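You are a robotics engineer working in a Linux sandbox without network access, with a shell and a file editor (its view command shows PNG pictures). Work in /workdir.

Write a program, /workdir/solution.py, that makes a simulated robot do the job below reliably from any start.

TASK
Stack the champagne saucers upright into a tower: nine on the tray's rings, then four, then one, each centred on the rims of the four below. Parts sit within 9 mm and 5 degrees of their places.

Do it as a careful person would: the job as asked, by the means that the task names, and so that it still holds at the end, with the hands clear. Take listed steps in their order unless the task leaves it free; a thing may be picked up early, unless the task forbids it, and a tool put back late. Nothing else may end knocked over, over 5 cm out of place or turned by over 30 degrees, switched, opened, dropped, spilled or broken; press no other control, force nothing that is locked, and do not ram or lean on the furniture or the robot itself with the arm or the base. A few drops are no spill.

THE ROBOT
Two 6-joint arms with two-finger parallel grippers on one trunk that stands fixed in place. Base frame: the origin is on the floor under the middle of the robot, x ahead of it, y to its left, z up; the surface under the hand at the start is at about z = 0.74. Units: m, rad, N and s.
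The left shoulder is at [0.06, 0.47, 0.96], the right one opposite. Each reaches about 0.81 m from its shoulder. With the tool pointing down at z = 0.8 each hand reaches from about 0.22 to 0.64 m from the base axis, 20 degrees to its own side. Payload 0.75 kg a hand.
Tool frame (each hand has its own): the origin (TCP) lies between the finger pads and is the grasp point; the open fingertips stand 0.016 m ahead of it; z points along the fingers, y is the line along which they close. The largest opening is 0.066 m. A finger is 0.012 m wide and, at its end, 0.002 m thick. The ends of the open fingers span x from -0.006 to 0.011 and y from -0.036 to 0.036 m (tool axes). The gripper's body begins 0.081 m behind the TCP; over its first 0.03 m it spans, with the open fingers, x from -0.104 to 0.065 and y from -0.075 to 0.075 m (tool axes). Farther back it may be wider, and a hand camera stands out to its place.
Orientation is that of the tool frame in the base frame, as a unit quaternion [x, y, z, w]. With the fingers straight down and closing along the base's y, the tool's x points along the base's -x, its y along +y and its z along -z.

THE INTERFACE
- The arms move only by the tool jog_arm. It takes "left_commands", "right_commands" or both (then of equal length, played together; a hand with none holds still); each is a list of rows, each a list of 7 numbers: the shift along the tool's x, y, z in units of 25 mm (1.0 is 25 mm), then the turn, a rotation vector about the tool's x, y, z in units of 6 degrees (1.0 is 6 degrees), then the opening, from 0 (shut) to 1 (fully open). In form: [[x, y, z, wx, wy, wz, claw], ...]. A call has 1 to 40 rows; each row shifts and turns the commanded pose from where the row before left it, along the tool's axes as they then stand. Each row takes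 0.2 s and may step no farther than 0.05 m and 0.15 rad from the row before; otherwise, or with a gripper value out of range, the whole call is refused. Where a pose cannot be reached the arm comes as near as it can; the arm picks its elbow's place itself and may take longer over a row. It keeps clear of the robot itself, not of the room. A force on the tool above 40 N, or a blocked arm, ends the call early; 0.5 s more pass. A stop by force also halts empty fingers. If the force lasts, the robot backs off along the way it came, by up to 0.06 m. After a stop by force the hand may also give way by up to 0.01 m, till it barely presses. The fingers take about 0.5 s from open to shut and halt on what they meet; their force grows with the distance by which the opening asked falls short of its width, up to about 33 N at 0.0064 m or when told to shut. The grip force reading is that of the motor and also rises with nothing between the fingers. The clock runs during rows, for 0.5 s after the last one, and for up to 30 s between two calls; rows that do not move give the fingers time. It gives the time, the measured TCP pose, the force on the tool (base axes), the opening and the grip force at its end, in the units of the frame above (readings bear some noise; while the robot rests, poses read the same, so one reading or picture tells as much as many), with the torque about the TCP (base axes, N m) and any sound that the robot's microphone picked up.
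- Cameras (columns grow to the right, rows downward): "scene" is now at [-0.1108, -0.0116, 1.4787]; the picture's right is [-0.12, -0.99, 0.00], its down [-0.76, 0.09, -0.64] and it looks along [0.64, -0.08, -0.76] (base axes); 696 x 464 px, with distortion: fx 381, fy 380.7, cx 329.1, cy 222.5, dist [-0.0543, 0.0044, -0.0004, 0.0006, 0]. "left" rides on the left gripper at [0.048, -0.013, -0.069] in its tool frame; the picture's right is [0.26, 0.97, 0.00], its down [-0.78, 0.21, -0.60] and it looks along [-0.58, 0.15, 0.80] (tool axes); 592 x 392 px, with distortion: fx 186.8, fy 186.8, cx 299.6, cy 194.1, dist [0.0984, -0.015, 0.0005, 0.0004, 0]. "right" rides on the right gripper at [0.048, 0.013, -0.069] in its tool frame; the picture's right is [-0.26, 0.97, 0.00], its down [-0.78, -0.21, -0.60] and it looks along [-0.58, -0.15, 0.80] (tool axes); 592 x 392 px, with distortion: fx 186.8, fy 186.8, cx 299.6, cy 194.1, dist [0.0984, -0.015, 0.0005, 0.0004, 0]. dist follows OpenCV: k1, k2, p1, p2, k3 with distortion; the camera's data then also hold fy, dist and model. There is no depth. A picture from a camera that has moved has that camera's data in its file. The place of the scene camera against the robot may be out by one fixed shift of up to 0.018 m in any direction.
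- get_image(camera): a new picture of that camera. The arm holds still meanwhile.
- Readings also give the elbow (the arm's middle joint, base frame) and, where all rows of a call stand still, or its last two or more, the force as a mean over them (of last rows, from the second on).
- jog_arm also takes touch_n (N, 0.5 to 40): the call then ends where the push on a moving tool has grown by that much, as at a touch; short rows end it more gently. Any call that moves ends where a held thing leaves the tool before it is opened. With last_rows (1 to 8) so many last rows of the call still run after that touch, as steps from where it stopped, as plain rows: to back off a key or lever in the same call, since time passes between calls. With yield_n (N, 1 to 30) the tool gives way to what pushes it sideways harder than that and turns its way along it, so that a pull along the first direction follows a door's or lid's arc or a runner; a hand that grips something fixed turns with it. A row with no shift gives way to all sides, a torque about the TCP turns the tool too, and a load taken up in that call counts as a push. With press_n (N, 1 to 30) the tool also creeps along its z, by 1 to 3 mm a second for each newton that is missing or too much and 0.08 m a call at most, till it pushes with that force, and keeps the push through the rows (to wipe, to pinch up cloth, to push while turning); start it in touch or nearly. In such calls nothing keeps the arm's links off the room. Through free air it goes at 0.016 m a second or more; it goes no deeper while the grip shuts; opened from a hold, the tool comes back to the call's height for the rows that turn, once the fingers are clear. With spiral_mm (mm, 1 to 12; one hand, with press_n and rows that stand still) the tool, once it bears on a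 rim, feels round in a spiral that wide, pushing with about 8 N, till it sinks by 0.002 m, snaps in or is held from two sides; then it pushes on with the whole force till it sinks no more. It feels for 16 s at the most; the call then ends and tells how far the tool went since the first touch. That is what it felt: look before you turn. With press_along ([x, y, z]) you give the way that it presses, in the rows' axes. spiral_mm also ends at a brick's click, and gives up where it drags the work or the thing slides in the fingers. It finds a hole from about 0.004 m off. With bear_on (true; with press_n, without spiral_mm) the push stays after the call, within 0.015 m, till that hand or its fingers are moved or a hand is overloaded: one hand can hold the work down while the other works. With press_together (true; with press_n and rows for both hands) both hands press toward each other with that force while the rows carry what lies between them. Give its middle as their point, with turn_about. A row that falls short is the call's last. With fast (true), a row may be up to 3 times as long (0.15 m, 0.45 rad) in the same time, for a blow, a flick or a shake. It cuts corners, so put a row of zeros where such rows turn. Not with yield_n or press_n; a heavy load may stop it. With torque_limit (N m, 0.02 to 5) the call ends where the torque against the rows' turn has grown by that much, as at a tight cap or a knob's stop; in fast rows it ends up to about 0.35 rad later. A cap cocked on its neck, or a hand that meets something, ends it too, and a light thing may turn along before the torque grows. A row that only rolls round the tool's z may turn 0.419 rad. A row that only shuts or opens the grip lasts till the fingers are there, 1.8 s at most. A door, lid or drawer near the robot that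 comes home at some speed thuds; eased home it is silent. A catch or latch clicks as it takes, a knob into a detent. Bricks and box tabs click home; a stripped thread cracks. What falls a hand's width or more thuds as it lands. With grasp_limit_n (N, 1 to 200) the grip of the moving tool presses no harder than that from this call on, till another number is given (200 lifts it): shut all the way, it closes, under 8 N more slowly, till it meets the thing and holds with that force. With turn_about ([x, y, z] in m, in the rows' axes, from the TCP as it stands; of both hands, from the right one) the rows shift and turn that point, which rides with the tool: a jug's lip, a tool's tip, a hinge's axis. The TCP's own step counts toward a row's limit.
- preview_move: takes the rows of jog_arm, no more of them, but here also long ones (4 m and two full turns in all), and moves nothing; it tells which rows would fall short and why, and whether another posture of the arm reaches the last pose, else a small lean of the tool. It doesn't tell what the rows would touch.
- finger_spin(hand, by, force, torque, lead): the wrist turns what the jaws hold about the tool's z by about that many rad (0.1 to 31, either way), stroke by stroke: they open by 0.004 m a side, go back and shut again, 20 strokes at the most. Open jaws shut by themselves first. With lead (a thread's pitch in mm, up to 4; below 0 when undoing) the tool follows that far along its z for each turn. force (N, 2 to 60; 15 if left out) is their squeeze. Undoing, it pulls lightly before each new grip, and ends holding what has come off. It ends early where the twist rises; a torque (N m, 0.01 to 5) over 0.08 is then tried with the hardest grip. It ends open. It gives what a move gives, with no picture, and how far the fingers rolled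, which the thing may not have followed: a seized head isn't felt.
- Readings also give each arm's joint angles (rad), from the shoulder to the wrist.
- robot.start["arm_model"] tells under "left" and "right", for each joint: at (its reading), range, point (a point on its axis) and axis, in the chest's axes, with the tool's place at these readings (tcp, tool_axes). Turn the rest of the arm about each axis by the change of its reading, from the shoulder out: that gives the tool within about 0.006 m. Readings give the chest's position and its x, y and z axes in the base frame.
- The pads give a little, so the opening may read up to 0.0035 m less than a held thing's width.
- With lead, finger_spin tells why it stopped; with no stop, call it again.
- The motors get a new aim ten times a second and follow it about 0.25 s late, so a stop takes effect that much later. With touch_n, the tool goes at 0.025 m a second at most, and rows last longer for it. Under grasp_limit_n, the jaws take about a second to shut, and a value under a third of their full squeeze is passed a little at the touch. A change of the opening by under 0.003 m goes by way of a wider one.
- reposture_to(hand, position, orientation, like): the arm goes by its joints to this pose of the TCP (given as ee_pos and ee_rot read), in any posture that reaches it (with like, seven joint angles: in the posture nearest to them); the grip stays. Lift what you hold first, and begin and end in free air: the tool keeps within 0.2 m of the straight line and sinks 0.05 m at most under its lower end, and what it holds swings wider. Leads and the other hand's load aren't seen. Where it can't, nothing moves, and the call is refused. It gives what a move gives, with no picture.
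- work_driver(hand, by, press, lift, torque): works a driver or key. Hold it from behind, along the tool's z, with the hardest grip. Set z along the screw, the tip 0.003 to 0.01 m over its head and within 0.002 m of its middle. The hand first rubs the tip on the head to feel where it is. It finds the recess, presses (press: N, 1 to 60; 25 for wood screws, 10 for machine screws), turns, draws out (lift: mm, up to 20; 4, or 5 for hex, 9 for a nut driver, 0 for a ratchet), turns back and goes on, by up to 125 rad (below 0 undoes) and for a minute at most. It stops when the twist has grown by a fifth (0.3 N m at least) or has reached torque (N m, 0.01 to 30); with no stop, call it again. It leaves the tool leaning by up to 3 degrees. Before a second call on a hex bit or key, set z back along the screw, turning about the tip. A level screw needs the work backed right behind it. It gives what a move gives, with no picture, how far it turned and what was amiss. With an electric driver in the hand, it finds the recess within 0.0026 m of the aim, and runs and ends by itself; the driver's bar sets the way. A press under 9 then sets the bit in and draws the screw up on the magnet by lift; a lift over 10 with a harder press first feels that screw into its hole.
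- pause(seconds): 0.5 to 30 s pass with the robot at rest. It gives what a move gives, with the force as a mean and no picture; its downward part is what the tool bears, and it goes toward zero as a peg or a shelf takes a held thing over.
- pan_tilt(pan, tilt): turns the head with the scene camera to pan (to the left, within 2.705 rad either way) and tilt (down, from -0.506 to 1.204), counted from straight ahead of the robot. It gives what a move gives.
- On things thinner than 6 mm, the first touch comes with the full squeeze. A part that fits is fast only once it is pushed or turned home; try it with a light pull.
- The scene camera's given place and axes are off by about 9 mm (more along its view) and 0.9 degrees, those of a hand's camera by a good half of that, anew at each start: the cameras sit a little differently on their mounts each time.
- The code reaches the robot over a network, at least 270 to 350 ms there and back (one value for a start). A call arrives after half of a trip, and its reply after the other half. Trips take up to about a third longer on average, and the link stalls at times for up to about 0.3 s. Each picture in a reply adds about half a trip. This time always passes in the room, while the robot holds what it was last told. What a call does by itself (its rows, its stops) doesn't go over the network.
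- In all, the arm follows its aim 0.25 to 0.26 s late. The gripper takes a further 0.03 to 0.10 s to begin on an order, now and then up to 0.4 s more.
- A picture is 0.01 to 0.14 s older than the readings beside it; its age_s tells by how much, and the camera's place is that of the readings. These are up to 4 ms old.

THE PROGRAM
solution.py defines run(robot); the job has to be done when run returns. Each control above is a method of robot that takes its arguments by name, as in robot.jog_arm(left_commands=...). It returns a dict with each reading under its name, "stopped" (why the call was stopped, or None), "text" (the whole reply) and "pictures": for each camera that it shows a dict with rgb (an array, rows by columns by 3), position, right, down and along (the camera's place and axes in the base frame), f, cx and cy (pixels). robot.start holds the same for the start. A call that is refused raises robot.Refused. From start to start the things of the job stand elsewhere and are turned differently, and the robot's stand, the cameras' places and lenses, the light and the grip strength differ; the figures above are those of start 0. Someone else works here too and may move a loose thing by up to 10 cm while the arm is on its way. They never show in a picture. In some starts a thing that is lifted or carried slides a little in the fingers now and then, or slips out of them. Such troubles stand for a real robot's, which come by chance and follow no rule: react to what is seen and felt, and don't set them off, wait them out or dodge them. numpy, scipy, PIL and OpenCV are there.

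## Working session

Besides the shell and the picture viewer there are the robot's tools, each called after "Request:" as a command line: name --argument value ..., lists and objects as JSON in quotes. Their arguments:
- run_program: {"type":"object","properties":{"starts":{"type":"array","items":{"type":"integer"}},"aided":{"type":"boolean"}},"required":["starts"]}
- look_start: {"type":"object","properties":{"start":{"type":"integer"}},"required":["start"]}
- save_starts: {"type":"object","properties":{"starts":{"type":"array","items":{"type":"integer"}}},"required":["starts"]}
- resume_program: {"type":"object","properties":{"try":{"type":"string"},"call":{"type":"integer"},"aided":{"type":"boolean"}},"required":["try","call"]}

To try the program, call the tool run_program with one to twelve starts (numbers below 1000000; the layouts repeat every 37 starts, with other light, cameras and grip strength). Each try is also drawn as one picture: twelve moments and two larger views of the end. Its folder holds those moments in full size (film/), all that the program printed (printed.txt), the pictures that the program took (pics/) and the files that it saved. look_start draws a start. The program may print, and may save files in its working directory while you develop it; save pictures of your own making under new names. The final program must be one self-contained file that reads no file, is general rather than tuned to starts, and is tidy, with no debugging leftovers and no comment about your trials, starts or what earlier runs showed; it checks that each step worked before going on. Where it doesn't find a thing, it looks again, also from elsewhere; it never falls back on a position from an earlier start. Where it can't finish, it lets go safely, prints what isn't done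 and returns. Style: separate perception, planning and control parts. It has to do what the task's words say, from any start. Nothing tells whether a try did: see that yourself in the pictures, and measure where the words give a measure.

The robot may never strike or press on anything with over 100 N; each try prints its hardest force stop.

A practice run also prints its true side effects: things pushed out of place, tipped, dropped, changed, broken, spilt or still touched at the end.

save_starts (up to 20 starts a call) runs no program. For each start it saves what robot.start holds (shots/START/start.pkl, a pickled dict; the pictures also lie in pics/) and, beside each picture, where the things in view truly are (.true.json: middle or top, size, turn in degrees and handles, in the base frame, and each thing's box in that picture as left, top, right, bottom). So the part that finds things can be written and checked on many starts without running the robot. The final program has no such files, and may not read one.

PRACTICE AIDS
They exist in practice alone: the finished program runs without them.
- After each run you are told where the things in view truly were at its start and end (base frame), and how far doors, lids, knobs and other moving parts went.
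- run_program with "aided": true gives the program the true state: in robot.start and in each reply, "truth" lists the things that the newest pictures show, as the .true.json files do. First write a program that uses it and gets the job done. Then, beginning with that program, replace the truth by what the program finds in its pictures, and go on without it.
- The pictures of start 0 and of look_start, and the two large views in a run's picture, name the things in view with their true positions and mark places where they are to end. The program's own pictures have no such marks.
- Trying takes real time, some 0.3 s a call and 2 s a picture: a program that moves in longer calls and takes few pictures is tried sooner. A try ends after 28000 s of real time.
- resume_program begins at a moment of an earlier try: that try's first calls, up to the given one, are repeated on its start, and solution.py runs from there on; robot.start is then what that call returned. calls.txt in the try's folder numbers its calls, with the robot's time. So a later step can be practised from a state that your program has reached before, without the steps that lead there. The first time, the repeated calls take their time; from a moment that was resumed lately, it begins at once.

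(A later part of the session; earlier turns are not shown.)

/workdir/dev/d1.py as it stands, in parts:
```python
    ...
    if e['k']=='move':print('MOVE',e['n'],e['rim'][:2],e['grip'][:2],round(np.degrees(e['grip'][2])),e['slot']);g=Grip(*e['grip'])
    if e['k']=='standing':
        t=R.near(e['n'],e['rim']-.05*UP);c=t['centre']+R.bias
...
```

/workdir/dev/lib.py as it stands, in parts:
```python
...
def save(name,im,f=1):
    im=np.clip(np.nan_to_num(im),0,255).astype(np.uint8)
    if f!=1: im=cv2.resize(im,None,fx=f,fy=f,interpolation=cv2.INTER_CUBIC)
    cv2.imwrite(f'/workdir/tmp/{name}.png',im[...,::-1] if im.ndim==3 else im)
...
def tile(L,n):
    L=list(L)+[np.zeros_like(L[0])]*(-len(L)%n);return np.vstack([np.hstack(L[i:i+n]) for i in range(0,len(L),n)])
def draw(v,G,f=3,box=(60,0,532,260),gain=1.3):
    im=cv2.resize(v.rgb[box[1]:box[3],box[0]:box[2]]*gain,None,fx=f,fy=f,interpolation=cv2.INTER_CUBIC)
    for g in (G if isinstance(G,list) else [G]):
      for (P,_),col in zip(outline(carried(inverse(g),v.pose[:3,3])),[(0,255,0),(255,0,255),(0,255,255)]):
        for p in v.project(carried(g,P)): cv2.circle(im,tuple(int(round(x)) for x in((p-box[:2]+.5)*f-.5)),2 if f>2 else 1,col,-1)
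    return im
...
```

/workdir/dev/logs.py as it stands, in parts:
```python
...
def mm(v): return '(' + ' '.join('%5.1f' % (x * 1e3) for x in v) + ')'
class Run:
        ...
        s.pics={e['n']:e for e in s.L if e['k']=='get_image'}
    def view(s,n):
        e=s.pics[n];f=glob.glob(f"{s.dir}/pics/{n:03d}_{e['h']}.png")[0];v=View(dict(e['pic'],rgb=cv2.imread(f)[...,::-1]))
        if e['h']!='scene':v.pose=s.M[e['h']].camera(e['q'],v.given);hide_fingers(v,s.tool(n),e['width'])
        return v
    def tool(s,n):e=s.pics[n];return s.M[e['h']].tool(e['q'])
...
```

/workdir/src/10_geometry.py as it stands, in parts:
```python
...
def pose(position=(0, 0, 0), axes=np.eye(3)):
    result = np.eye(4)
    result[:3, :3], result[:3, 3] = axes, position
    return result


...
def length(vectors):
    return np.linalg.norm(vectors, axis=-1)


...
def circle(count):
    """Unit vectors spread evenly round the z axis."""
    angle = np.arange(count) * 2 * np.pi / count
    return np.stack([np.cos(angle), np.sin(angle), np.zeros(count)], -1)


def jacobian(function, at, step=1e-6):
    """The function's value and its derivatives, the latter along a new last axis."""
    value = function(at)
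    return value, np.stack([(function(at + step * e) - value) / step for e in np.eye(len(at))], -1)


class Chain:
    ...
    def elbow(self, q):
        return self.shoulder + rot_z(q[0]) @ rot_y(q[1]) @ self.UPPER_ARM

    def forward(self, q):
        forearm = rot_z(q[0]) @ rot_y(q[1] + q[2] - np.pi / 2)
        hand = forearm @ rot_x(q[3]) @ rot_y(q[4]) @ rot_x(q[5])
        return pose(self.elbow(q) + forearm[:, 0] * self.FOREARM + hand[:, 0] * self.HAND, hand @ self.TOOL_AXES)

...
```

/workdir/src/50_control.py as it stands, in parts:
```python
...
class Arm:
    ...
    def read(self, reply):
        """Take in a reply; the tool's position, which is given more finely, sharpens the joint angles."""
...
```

```bash
cd /workdir; cat > dev/d2.py <<'E'
exec(open('/workdir/dev/logs.py').read())
R=Run(sys.argv[1]);by={e['n']:e['by'] for e in R.L if 'by' in e}
for e in R.L:
    if e['k']=='follow' and int(sys.argv[2])<e['n']<int(sys.argv[3]):
        M=R.M[e['h']];w=e['way'][-1];print(e['n'],by[e['n']][1:-1],'miss',mm(M.tool(e['q'])[:3,3]-M.tool(w)[:3,3]),'dq',mm(e['q']-w),'slack',mm(e['q']-e['aim']))
E
cd dev; python d2.py 011_start0 190 238
```

```text
192 ['pick', 'travel'] miss ( -7.7  -9.6   6.4) dq (-24.5 -14.4   1.6  -2.1  -1.2  -0.2) slack ( -3.9  -2.3   7.8  -1.5   3.6   4.4)
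194 ['pick', 'settle'] miss (  0.4   0.5   0.1) dq (  2.3  -1.1   1.4  -2.4  -2.5   5.6) slack ( -2.7   5.0   8.6  -3.1   1.6  10.1)
195 ['pick', 'settle'] miss (  1.1  -1.1   3.2) dq ( -2.1  -3.8  -3.9   6.9   3.8  -8.5) slack (  2.8   1.6   4.1   4.8   6.4  -0.7)
196 ['pick', 'settle'] miss ( -0.8  -1.5   0.1) dq ( -2.6   0.8  -2.1  -3.1   0.8  -1.5) slack ( -6.3   3.9   3.6  -1.6   5.7  -1.9)
197 ['pick', 'settle'] miss ( -0.8  -1.2  -0.4) dq ( -2.0   0.9  -0.4  -3.0  -1.4  -1.5) slack ( -7.2   4.0   4.0  -0.9   3.5  -2.8)
199 ['pick'] miss (  1.2   1.7   4.5) dq (  4.7 -10.0  -0.1  -3.2   4.6   3.3) slack ( -0.6  28.5  20.2  -3.5   5.0   1.1)
201 ['put', 'travel'] miss (  1.1   2.1  -3.9) dq (  2.6   1.0   9.9   2.3  -4.2  -3.5) slack (  6.2   4.6  30.1   0.0  -1.1  -3.8)
203 ['put'] miss ( -1.8   0.4  -1.9) dq ( -3.5   3.0  -0.5   2.8   6.0  -5.1) slack (  1.2   7.1   3.7   3.1  11.4  -2.3)
204 ['put', 'lower', 'settle'] miss ( -1.3   0.2   0.1) dq ( -0.4  -1.8   2.2  -6.5   0.7   2.5) slack ( -6.8   4.2   6.0  -4.5   9.7   2.2)
205 ['put', 'lower', 'settle'] miss (  0.1   1.3  -1.6) dq (  3.6  -1.3   8.0  -9.7  -7.2   7.8) slack ( -2.8   3.6  13.2 -11.6   2.2   9.0)
206 ['put', 'lower', 'settle'] miss (  1.4   0.7  -1.2) dq ( -0.1   3.8  -3.0  11.4   4.1  -6.2) slack (  5.1   7.9  23.1   3.7   4.7  -0.4)
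207 ['put', 'lower', 'settle'] miss ( -0.9   0.3  -2.6) dq ( -1.8   3.6   2.3   2.5  -2.6  -1.2) slack (  3.4  36.0  12.3   1.6   2.5  -3.6)
209 ['put', 'lower', 'settle'] miss (  0.4  -0.7   1.6) dq (  0.5  -1.7  -2.1  -1.2   0.4   5.1) slack (  5.7  32.9   9.3  -3.0   3.9   7.3)
210 ['put', 'lower', 'settle'] miss (  0.2   0.0   0.4) dq ( -0.0  -1.7   2.4   1.8  -3.3   0.1) slack (  5.1   4.7  12.5  -0.7   0.2   5.3)
212 ['put'] miss ( -0.6  -2.0   3.7) dq ( -2.8  -2.5  -6.9   1.9   3.3   4.4) slack (  2.3  31.1  17.4   2.5   6.4   1.3)
214 ['use', 'park', 'travel'] miss ( -0.7   2.3   8.1) dq ( 12.2 -17.9 -14.5  -3.3  -4.1  14.6) slack (  5.6  14.2  -2.9  -1.6   0.9  19.9)
215 ['pick', 'travel'] miss (  3.3   1.7   2.4) dq ( -3.2   2.9 -16.6   7.7   7.4  -2.4) slack ( -6.5  10.0  -5.6   9.5   1.6 -11.2)
217 ['pick', 'settle'] miss (  1.6   1.1   2.9) dq (  1.2  -7.5  -1.5  -1.0  -2.5   4.3) slack (  4.0   1.3   3.5   5.4  -3.8  -5.9)
218 ['pick', 'settle'] miss (  0.4  -1.1   0.1) dq ( -0.1  -0.7   2.2  -7.3  -1.8   4.9) slack (  3.4   3.6   6.3  -1.5  -4.6  -2.8)
220 ['pick'] miss (  4.4   2.3  -0.2) dq ( -0.3   6.8 -12.2   0.3  -6.6   2.2) slack (  3.2  32.8  20.6  -1.9  -9.7   6.0)
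222 ['put', 'travel'] miss ( 11.4  -6.8  -5.3) dq (-21.6   6.8   3.7  -4.7   3.3   8.9) slack (  2.2  10.7   9.2  -3.2  -0.6   4.2)
224 ['put'] miss (  0.6  -3.3  -2.6) dq ( -2.7  -0.9   8.2  -1.2   2.8   1.7) slack ( -0.8   7.1  15.9  -2.5   0.9   2.3)
225 ['put', 'lower', 'settle'] miss ( -2.8  -2.6  -0.7) dq (  4.2  -9.5  19.8  -7.3  -8.1  10.5) slack ( -1.0  -2.0  32.4  -9.4  -8.3  12.2)
226 ['put', 'lower', 'settle'] miss ( -4.6  -3.7  -5.7) dq (  4.2  -0.8  17.4   3.7  -0.2   1.5) slack (  7.7   1.0  44.2   1.6  -7.3   6.7)
227 ['put', 'lower', 'settle'] miss ( -2.1  -1.6  -3.8) dq (  0.6   3.5   3.7   8.5   3.9  -6.5) slack (  6.6   5.3  36.5   2.1  -3.1  -0.4)
228 ['put', 'lower', 'settle'] miss ( -1.8  -2.0  -4.5) dq (  0.2   7.3  -2.2   9.3  12.3 -14.9) slack (  6.2   8.6  16.4   8.0   7.2  -7.3)
229 ['put', 'lower', 'settle'] miss ( -0.2  -0.6  -3.7) dq (  0.3   7.6  -2.5  -0.7   3.0  -0.9) slack (  6.3  37.7  14.7   3.6   3.9   0.7)
230 ['put', 'lower', 'settle'] miss (  0.3  -1.0  -2.9) dq ( -0.2   6.1  -2.4  -2.8   5.0  -0.9) slack (  5.8  40.7  13.3   1.4   7.7   0.7)
232 ['put', 'lower', 'settle'] miss (  0.6   1.8   1.9) dq (  0.6  -0.8  -3.0  -2.7  -4.2  -3.9) slack (  5.9   4.8  11.3   1.1   1.5  -2.9)
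233 ['put', 'lower', 'settle'] miss (  0.8   1.4   0.7) dq (  0.4   0.7  -1.8  -4.8  -5.5  -1.9) slack (  5.6   6.3  10.7  -4.7 -12.7  -3.2)
234 ['put', 'lower', 'settle'] miss (  0.4   1.3   0.6) dq (  0.3   0.5  -1.7  -1.8  -4.4  -1.9) slack (  5.6   6.2   9.8  -4.6 -14.9  -4.4)
236 ['put'] miss (  0.5   0.6   3.7) dq (  0.7  -1.8  -9.8  -2.3  12.3   7.8) slack (  6.0  36.5  25.2  -6.1  -0.8  10.0)
```

```bash
cd /workdir; cat > dev/plot.py <<'E'
import cv2,numpy as np
def scatter(x,y,c=None,xl=None,yl=None,title='',W=420,H=300,grid=(10,10)):
    im=np.full((H,W,3),255,np.uint8);x=np.asarray(x,float);y=np.asarray(y,float)
    xl=xl or (x.min(),x.max());yl=yl or (y.min(),y.max())
    X=lambda v:int((v-xl[0])/(xl[1]-xl[0])*(W-1));Y=lambda v:int(H-1-(v-yl[0])/(yl[1]-yl[0])*(H-1))
    for g in np.arange(np.ceil(xl[0]/grid[0]),xl[1]/grid[0])*grid[0]:cv2.line(im,(X(g),0),(X(g),H),(150,150,150) if abs(g)<1e-9 else (225,225,225))
    for g in np.arange(np.ceil(yl[0]/grid[1]),yl[1]/grid[1])*grid[1]:cv2.line(im,(0,Y(g)),(W,Y(g)),(150,150,150) if abs(g)<1e-9 else (225,225,225))
    C=[(220,0,0),(0,0,220),(0,160,0),(200,120,0),(160,0,160),(0,160,160)]
    for i in range(len(x)):cv2.circle(im,(X(np.clip(x[i],*xl)),Y(np.clip(y[i],*yl))),2,C[0 if c is None else int(c[i])%6],-1)
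    cv2.putText(im,title,(4,14),0,.45,(0,0,0),1);cv2.rectangle(im,(0,0),(W-1,H-1),(0,0,0));return im
E
cat > dev/d3.py <<'E'
exec(open('/workdir/dev/logs.py').read())
from plot import scatter
out=[]
for name in sys.argv[1:]:
  R=Run(name);prev={};D=[]
  for e in R.L:
    if e['k']=='follow':
        h=e['h']
        if h in prev and len(e['way'])==1:D.append((e['q']-prev[h]['q'],e['q']-e['aim'],(h=='left')+2*e['held']))
        prev[h]=e
  d=np.array([x[0] for x in D])*1e3;s=np.array([x[1] for x in D])*1e3;c=[x[2] for x in D]
  out+=[scatter(d[:,j],s[:,j],c,(-80,80),(-20,50) if j in(1,2) else(-25,25),f'{name} joint {j}: slack vs move') for j in range(6)]
save('a',tile(out,3))
E
cd dev; python d3.py 011_start0 011_start1
```

```text
(no output)
```

View /workdir/tmp/a.png

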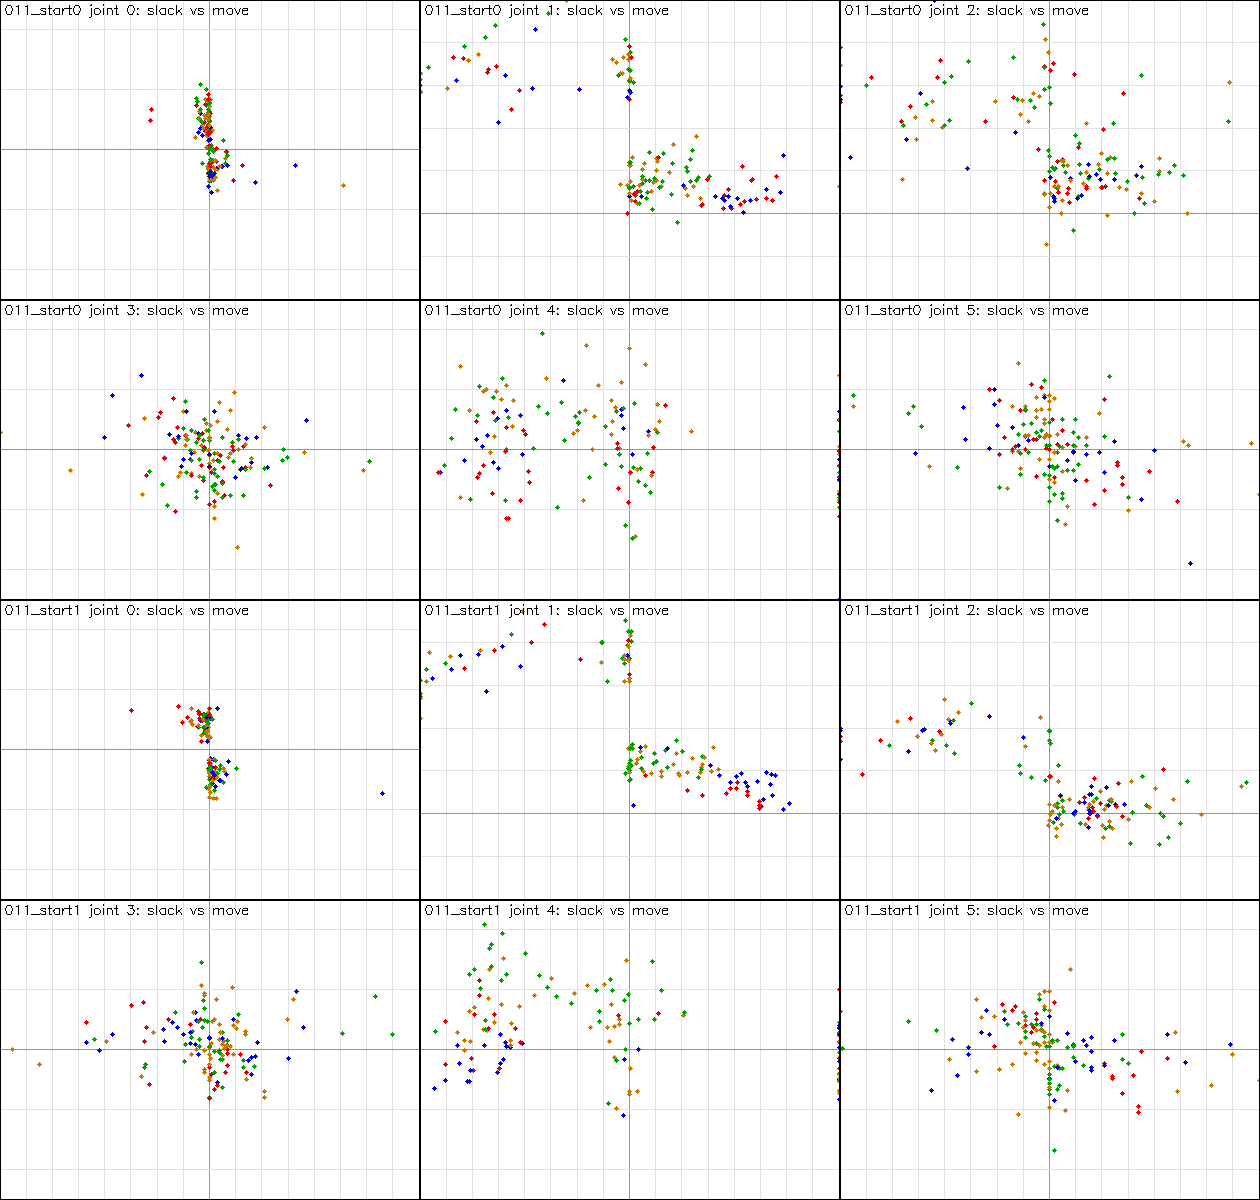

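```bash
cd /workdir; cat > dev/d4.py <<'E'
exec(open('/workdir/dev/logs.py').read())
from plot import scatter
out=[]
for name in sys.argv[1:]:
  R=Run(name);prev={};D=[]
  for e in R.L:
    if e['k']=='follow':
        h=e['h']
        if h in prev and len(e['way'])==1:
            J=jacobian(lambda q:R.M[h].chain.forward(q)[:3,3],e['q'])[1];s=e['q']-e['aim']
            D.append((e['q']-prev[h]['q'],s,(h=='left')+2*e['held'],np.linalg.solve(J[:,:3],J[:,3:]@s[3:])))
        prev[h]=e
  d=np.array([x[0] for x in D])*1e3;s=np.array([x[1] for x in D])*1e3;c=np.array([x[2] for x in D]);w=np.array([x[3] for x in D])*1e3
  for j in range(3):
    for sg in(1,-1):
        m=d[:,j]*sg>(1.5 if j==0 else 4)
        print(name,j,sg,m.sum(),'mean %.1f sd %.1f corrected sd %.1f slope %.2f'%(s[m,j].mean(),s[m,j].std(),(s[m,j]+w[m,j]).std(),np.polyfit(w[m,j],s[m,j],1)[0]))
  out+=[scatter(d[:,j],s[:,j]+w[:,j],c,(-80,80) if j else(-15,15),(-20,50) if j in(1,2) else(-25,25),f'{name} joint {j}') for j in range(3)]
save('a',tile(out,3))
E
cd dev; python d4.py 011_start0 011_start1; sed -n 205,212p ../runs/011_start0/calls.txt | cut -c1-300
```

```text
011_start0 0 1 29 mean -2.7 sd 1.9 corrected sd 1.6 slope -0.99
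011_start0 0 -1 25 mean 4.9 sd 2.6 corrected sd 2.3 slope -0.85
011_start0 1 1 72 mean 6.9 sd 4.1 corrected sd 3.3 slope -0.96
011_start0 1 -1 30 mean 34.4 sd 6.7 corrected sd 6.0 slope -0.95
011_start0 2 1 71 mean 10.0 sd 7.2 corrected sd 4.7 slope -1.00
011_start0 2 -1 43 mean 26.0 sd 8.9 corrected sd 5.0 slope -1.15
011_start1 0 1 28 mean -3.8 sd 2.6 corrected sd 2.3 slope -0.79
011_start1 0 -1 32 mean 4.7 sd 1.4 corrected sd 1.3 slope -0.60
011_start1 1 1 63 mean 9.2 sd 4.0 corrected sd 2.9 slope -1.16
011_start1 1 -1 30 mean 34.9 sd 5.5 corrected sd 5.1 slope -0.79
011_start1 2 1 72 mean 1.5 sd 3.7 corrected sd 4.0 slope -0.45
011_start1 2 -1 34 mean 17.9 sd 4.4 corrected sd 3.1 slope -0.77
205 463.8 s jog_arm
206 464.8 s jog_arm
207 465.9 s jog_arm
208 466.3 s get_image
209 469.5 s jog_arm
210 470.6 s jog_arm
211 472.4 s jog_arm
212 474.5 s jog_arm
```

```bash
cd /workdir; cat > dev/d5.py <<'E'
exec(open('/workdir/dev/logs.py').read())
def data(name):
  R=Run(name);prev={};D={'left':[],'right':[]};by={e['n']:e['by'] for e in R.L if 'by' in e}
  for e in R.L:
    if e['k']=='follow':
        h=e['h'];C=R.M[h].chain
        if h in prev:
            J=jacobian(lambda q:C.forward(q)[:3,3],e['q'])[1];s=e['q']-e['aim'];se=s[:3]+np.linalg.solve(J[:,:3],J[:,3:]@s[3:])
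            d=e['q']-prev[h]['q'] if len(e['way'])==1 else e['way'][-1]-e['way'][-2]
            T=C.forward(e['q']);w=T[:3,3]-.1*T[:3,2];r=length((w-C.shoulder)[:2]);el=C.elbow(e['q'])-C.shoulder;re=el[0]*np.cos(e['q'][0])+el[1]*np.sin(e['q'][0])
            D[h].append(dict(d=d[:3],s=se*1e3,sw=s[3:]*1e3,dw=d[3:],f=np.array([r-.45,re,e['held']]),fine='settle' in by[e['n']],J=J[:,:3],q=e['q']))
        prev[h]=e
  return D
DD=[(n,h,D) for n in sys.argv[1:] for h,D in data(n).items()]
for j in range(3):
  for sg in(1,-1):
    for n,h,D in DD:
        X=[x for x in D if x['d'][j]*sg>(.001 if j==0 else .003)]
        A=np.array([[1,*x['f']] for x in X]);y=np.array([x['s'][j] for x in X]);c=np.linalg.lstsq(A,y,rcond=None)[0]
        res=y-A@c;print(j,sg,n,h[0],len(X),c.round(1),'sd %.1f -> %.1f'%(y.std(),res.std()),'ac %.2f'%np.corrcoef(res[1:],res[:-1])[0,1])
for j in range(3):
    print('wrist',j,[(round(np.mean([x['sw'][j] for x in D if x['dw'][j]>.01]),1),round(np.mean([x['sw'][j] for x in D if x['dw'][j]<-.01]),1)) for n,h,D in DD])
E
cd dev; python d5.py 011_start0 011_start1 | sed 's/np.float64//g'
```

```text
0 1 011_start0 l 31 [  4.5  37.5 -47.4  -1.3] sd 2.4 -> 2.1 ac -0.14
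0 1 011_start0 r 20 [  0.5  17.6 -21.4  -0. ] sd 1.7 -> 1.6 ac -0.05
0 1 011_start1 l 35 [-3.1 12.  -5.3 -1.5] sd 2.5 -> 2.3 ac -0.25
0 1 011_start1 r 21 [-3.6 -9.5  1.   1.5] sd 2.0 -> 1.9 ac 0.11
0 -1 011_start0 l 28 [  4.7   8.2 -11.    1.5] sd 1.8 -> 1.7 ac 0.38
0 -1 011_start0 r 28 [ 3.3 -2.5  9.6  0.5] sd 3.0 -> 2.9 ac -0.31
0 -1 011_start1 l 24 [  6.8  10.3 -12.2  -0.3] sd 1.4 -> 1.4 ac -0.13
0 -1 011_start1 r 35 [  0.3 -23.8  25.8   0. ] sd 2.5 -> 2.3 ac 0.25
1 1 011_start0 l 48 [-15.2 -30.9  97.2   1.4] sd 3.9 -> 3.1 ac 0.22
1 1 011_start0 r 63 [ -2.3 -27.4  47.2   1.3] sd 3.0 -> 2.8 ac 0.27
1 1 011_start1 l 62 [ 4.8  8.  19.1  0.6] sd 2.4 -> 2.0 ac 0.48
1 1 011_start1 r 41 [-2.5  6.2 30.4  2.3] sd 3.1 -> 1.6 ac 0.22
1 -1 011_start0 l 29 [  8.4 -57.5 132.5   0.3] sd 9.6 -> 6.3 ac -0.04
1 -1 011_start0 r 34 [  8.8 -45.6 134.7   3.4] sd 10.4 -> 3.6 ac 0.03
1 -1 011_start1 l 27 [21.7 22.  63.8  2.8] sd 8.9 -> 1.5 ac -0.07
1 -1 011_start1 r 26 [18.8  4.6 72.  -0.6] sd 9.2 -> 3.7 ac 0.07
2 1 011_start0 l 55 [ 11.3  53.2 -26.2   3.2] sd 5.6 -> 3.3 ac -0.09
2 1 011_start0 r 71 [ 24.  109.9 -96.9   0.7] sd 6.4 -> 4.3 ac 0.42
2 1 011_start1 l 65 [  9.6  51.  -46.6   1.9] sd 3.4 -> 1.8 ac 0.43
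2 1 011_start1 r 57 [ 5.9 27.3 -8.1  2.7] sd 3.9 -> 2.1 ac 0.06
2 -1 011_start0 l 28 [  51.   154.6 -191.     2.6] sd 5.3 -> 4.1 ac 0.03
2 -1 011_start0 r 30 [  38.7  124.7 -118.8    3.6] sd 6.1 -> 3.5 ac -0.10
2 -1 011_start1 l 31 [ 33.   95.1 -99.    2.2] sd 3.3 -> 2.2 ac -0.06
2 -1 011_start1 r 21 [ 25.8  45.5 -45.    0.2] sd 3.5 -> 3.2 ac -0.31
wrist 0 [((-2.2), (1.5)), ((-3.6), (1.6)), ((-0.3), (3.3)), ((-1.4), (3.8))]
wrist 1 [((-1.0), (3.8)), ((-3.2), (0.5)), ((-2.3), (3.2)), ((2.6), (7.9))]
wrist 2 [((-3.5), (4.6)), ((-3.0), (3.3)), ((-2.1), (0.9)), ((-4.5), (4.8))]
```

```bash
cd /workdir; cat > dev/d6.py <<'E'
exec(open('/workdir/dev/logs.py').read())
R=Run(sys.argv[1]);out=[]
for n in map(int,sys.argv[2:]):
    v=R.view(n);G=[e['saucer'] if e['k']=='held' else pose(e['seen'] if e['seen'] is not None else e['rim']) for e in R.L if e['n']==n and e['k'] in('held','standing')]
    im=draw(v,G[-1:],1.5,(0,0,592,300));cv2.putText(im,str(n),(5,25),0,.8,(255,0,0),2);out.append(im)
save('a',tile(out,2))
E
cd dev; python d6.py 011_start0 43 48 50 56 223 231 237 252
```

```text
Traceback (most recent call last):
  File "/workdir/dev/d6.py", line 4, in <module>
    v=R.view(n);G=[e['saucer'] if e['k']=='held' else pose(e['seen'] if e['seen'] is not None else e['rim']) for e in R.L if e['n']==n and e['k'] in('held','standing')]
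  File "<string>", line 16, in view
IndexError: list index out of range
```

View /workdir/tmp/a.png

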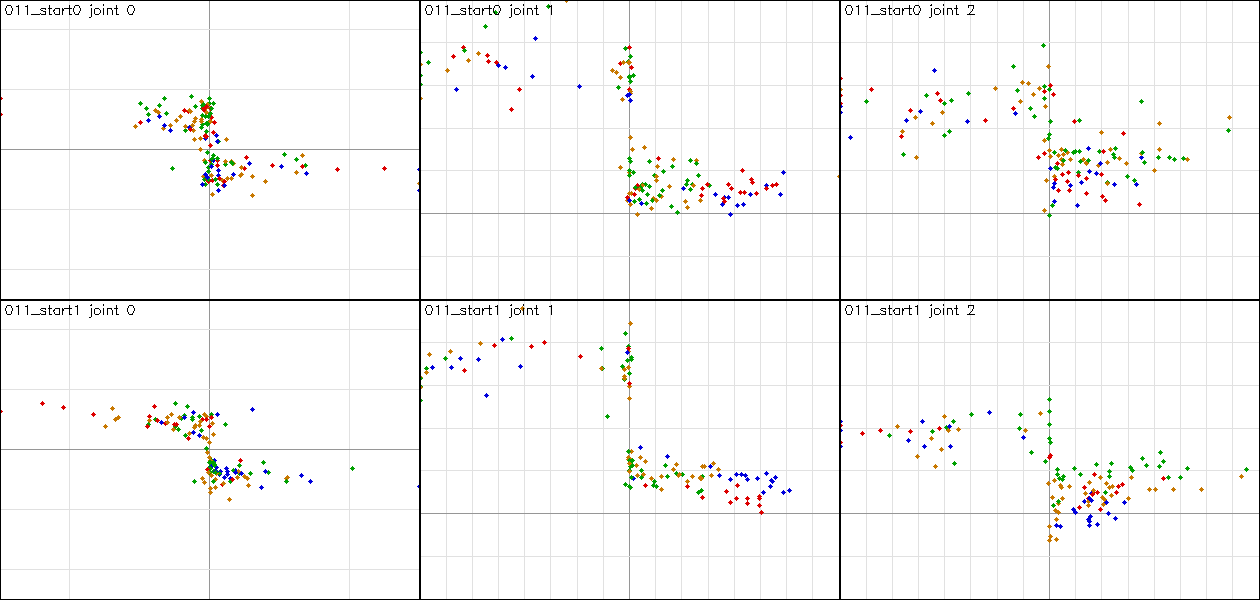

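```bash
cd /workdir; ls runs/011_start0/pics | wc -l; ls runs/011_start0/pics | grep png | tr '\n' ' '; head -8 runs/011_start0/calls.txt
```

```text
194
000_left.png 000_right.png 000_scene.png 003_scene.png 006_left.png 009_left.png 011_left.png 014_left.png 017_left.png 019_left.png 022_left.png 024_left.png 030_right.png 033_right.png 035_right.png 038_right.png 040_right.png 043_right.png 046_right.png 049_right.png 052_left.png 053_right.png 054_scene.png 057_left.png 063_left.png 066_left.png 073_left.png 080_left.png 084_right.png 089_left.png 090_right.png 091_scene.png 093_right.png 099_right.png 102_right.png 108_right.png 113_right.png 115_right.png 123_right.png 126_right.png 130_right.png 135_right.png 137_right.png 144_right.png 146_right.png 151_right.png 155_right.png 158_right.png 163_right.png 166_right.png 174_right.png 181_right.png 184_left.png 191_left.png 193_left.png 197_left.png 204_left.png 206_left.png 212_left.png 214_left.png 220_left.png 226_left.png 228_left.png 235_left.png 238_left.png 244_left.png 249_left.png 253_right.png 258_right.png 260_right.png 269_right.png 275_right.png 277_right.png 284_right.png 286_right.png 291_right.png 295_right.png 299_left.png 306_left.png 308_left.png 317_left.png 323_left.png 325_left.png 330_left.png 333_left.png 338_left.png 342_left.png 345_right.png 352_right.png 354_right.png 358_right.png 362_right.png 364_right.png 372_right.png 374_right.png 379_right.png 383_right.png 1 1.6 s reposture_to
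2 3.3 s reposture_to
3 3.7 s get_image
4 10.1 s jog_arm
5 10.4 s get_image
6 17.5 s jog_arm
7 17.9 s get_image
8 21.6 s jog_arm
```

```bash
cd /workdir; python - <<'E'
s=open('dev/logs.py').read()
s=s.replace("""    def view(s,n):
        e=s.pics[n];f=glob.glob(f"{s.dir}/pics/{n:03d}_{e['h']}.png")[0];""","""        s.files=dict(zip(sorted(s.pics),sorted([f for f in glob.glob(s.dir+'/pics/*.png') if '/000_' not in f],key=lambda f:int(os.path.basename(f).split('_')[0]))))
    def view(s,n):
        e=s.pics[n];f=s.files[n];assert e['h'] in f;""")
open('dev/logs.py','w').write(s)
E
cd dev; python d6.py 011_start0 43 48 50 56 223 231 237 252
```

```text
(no output)
```

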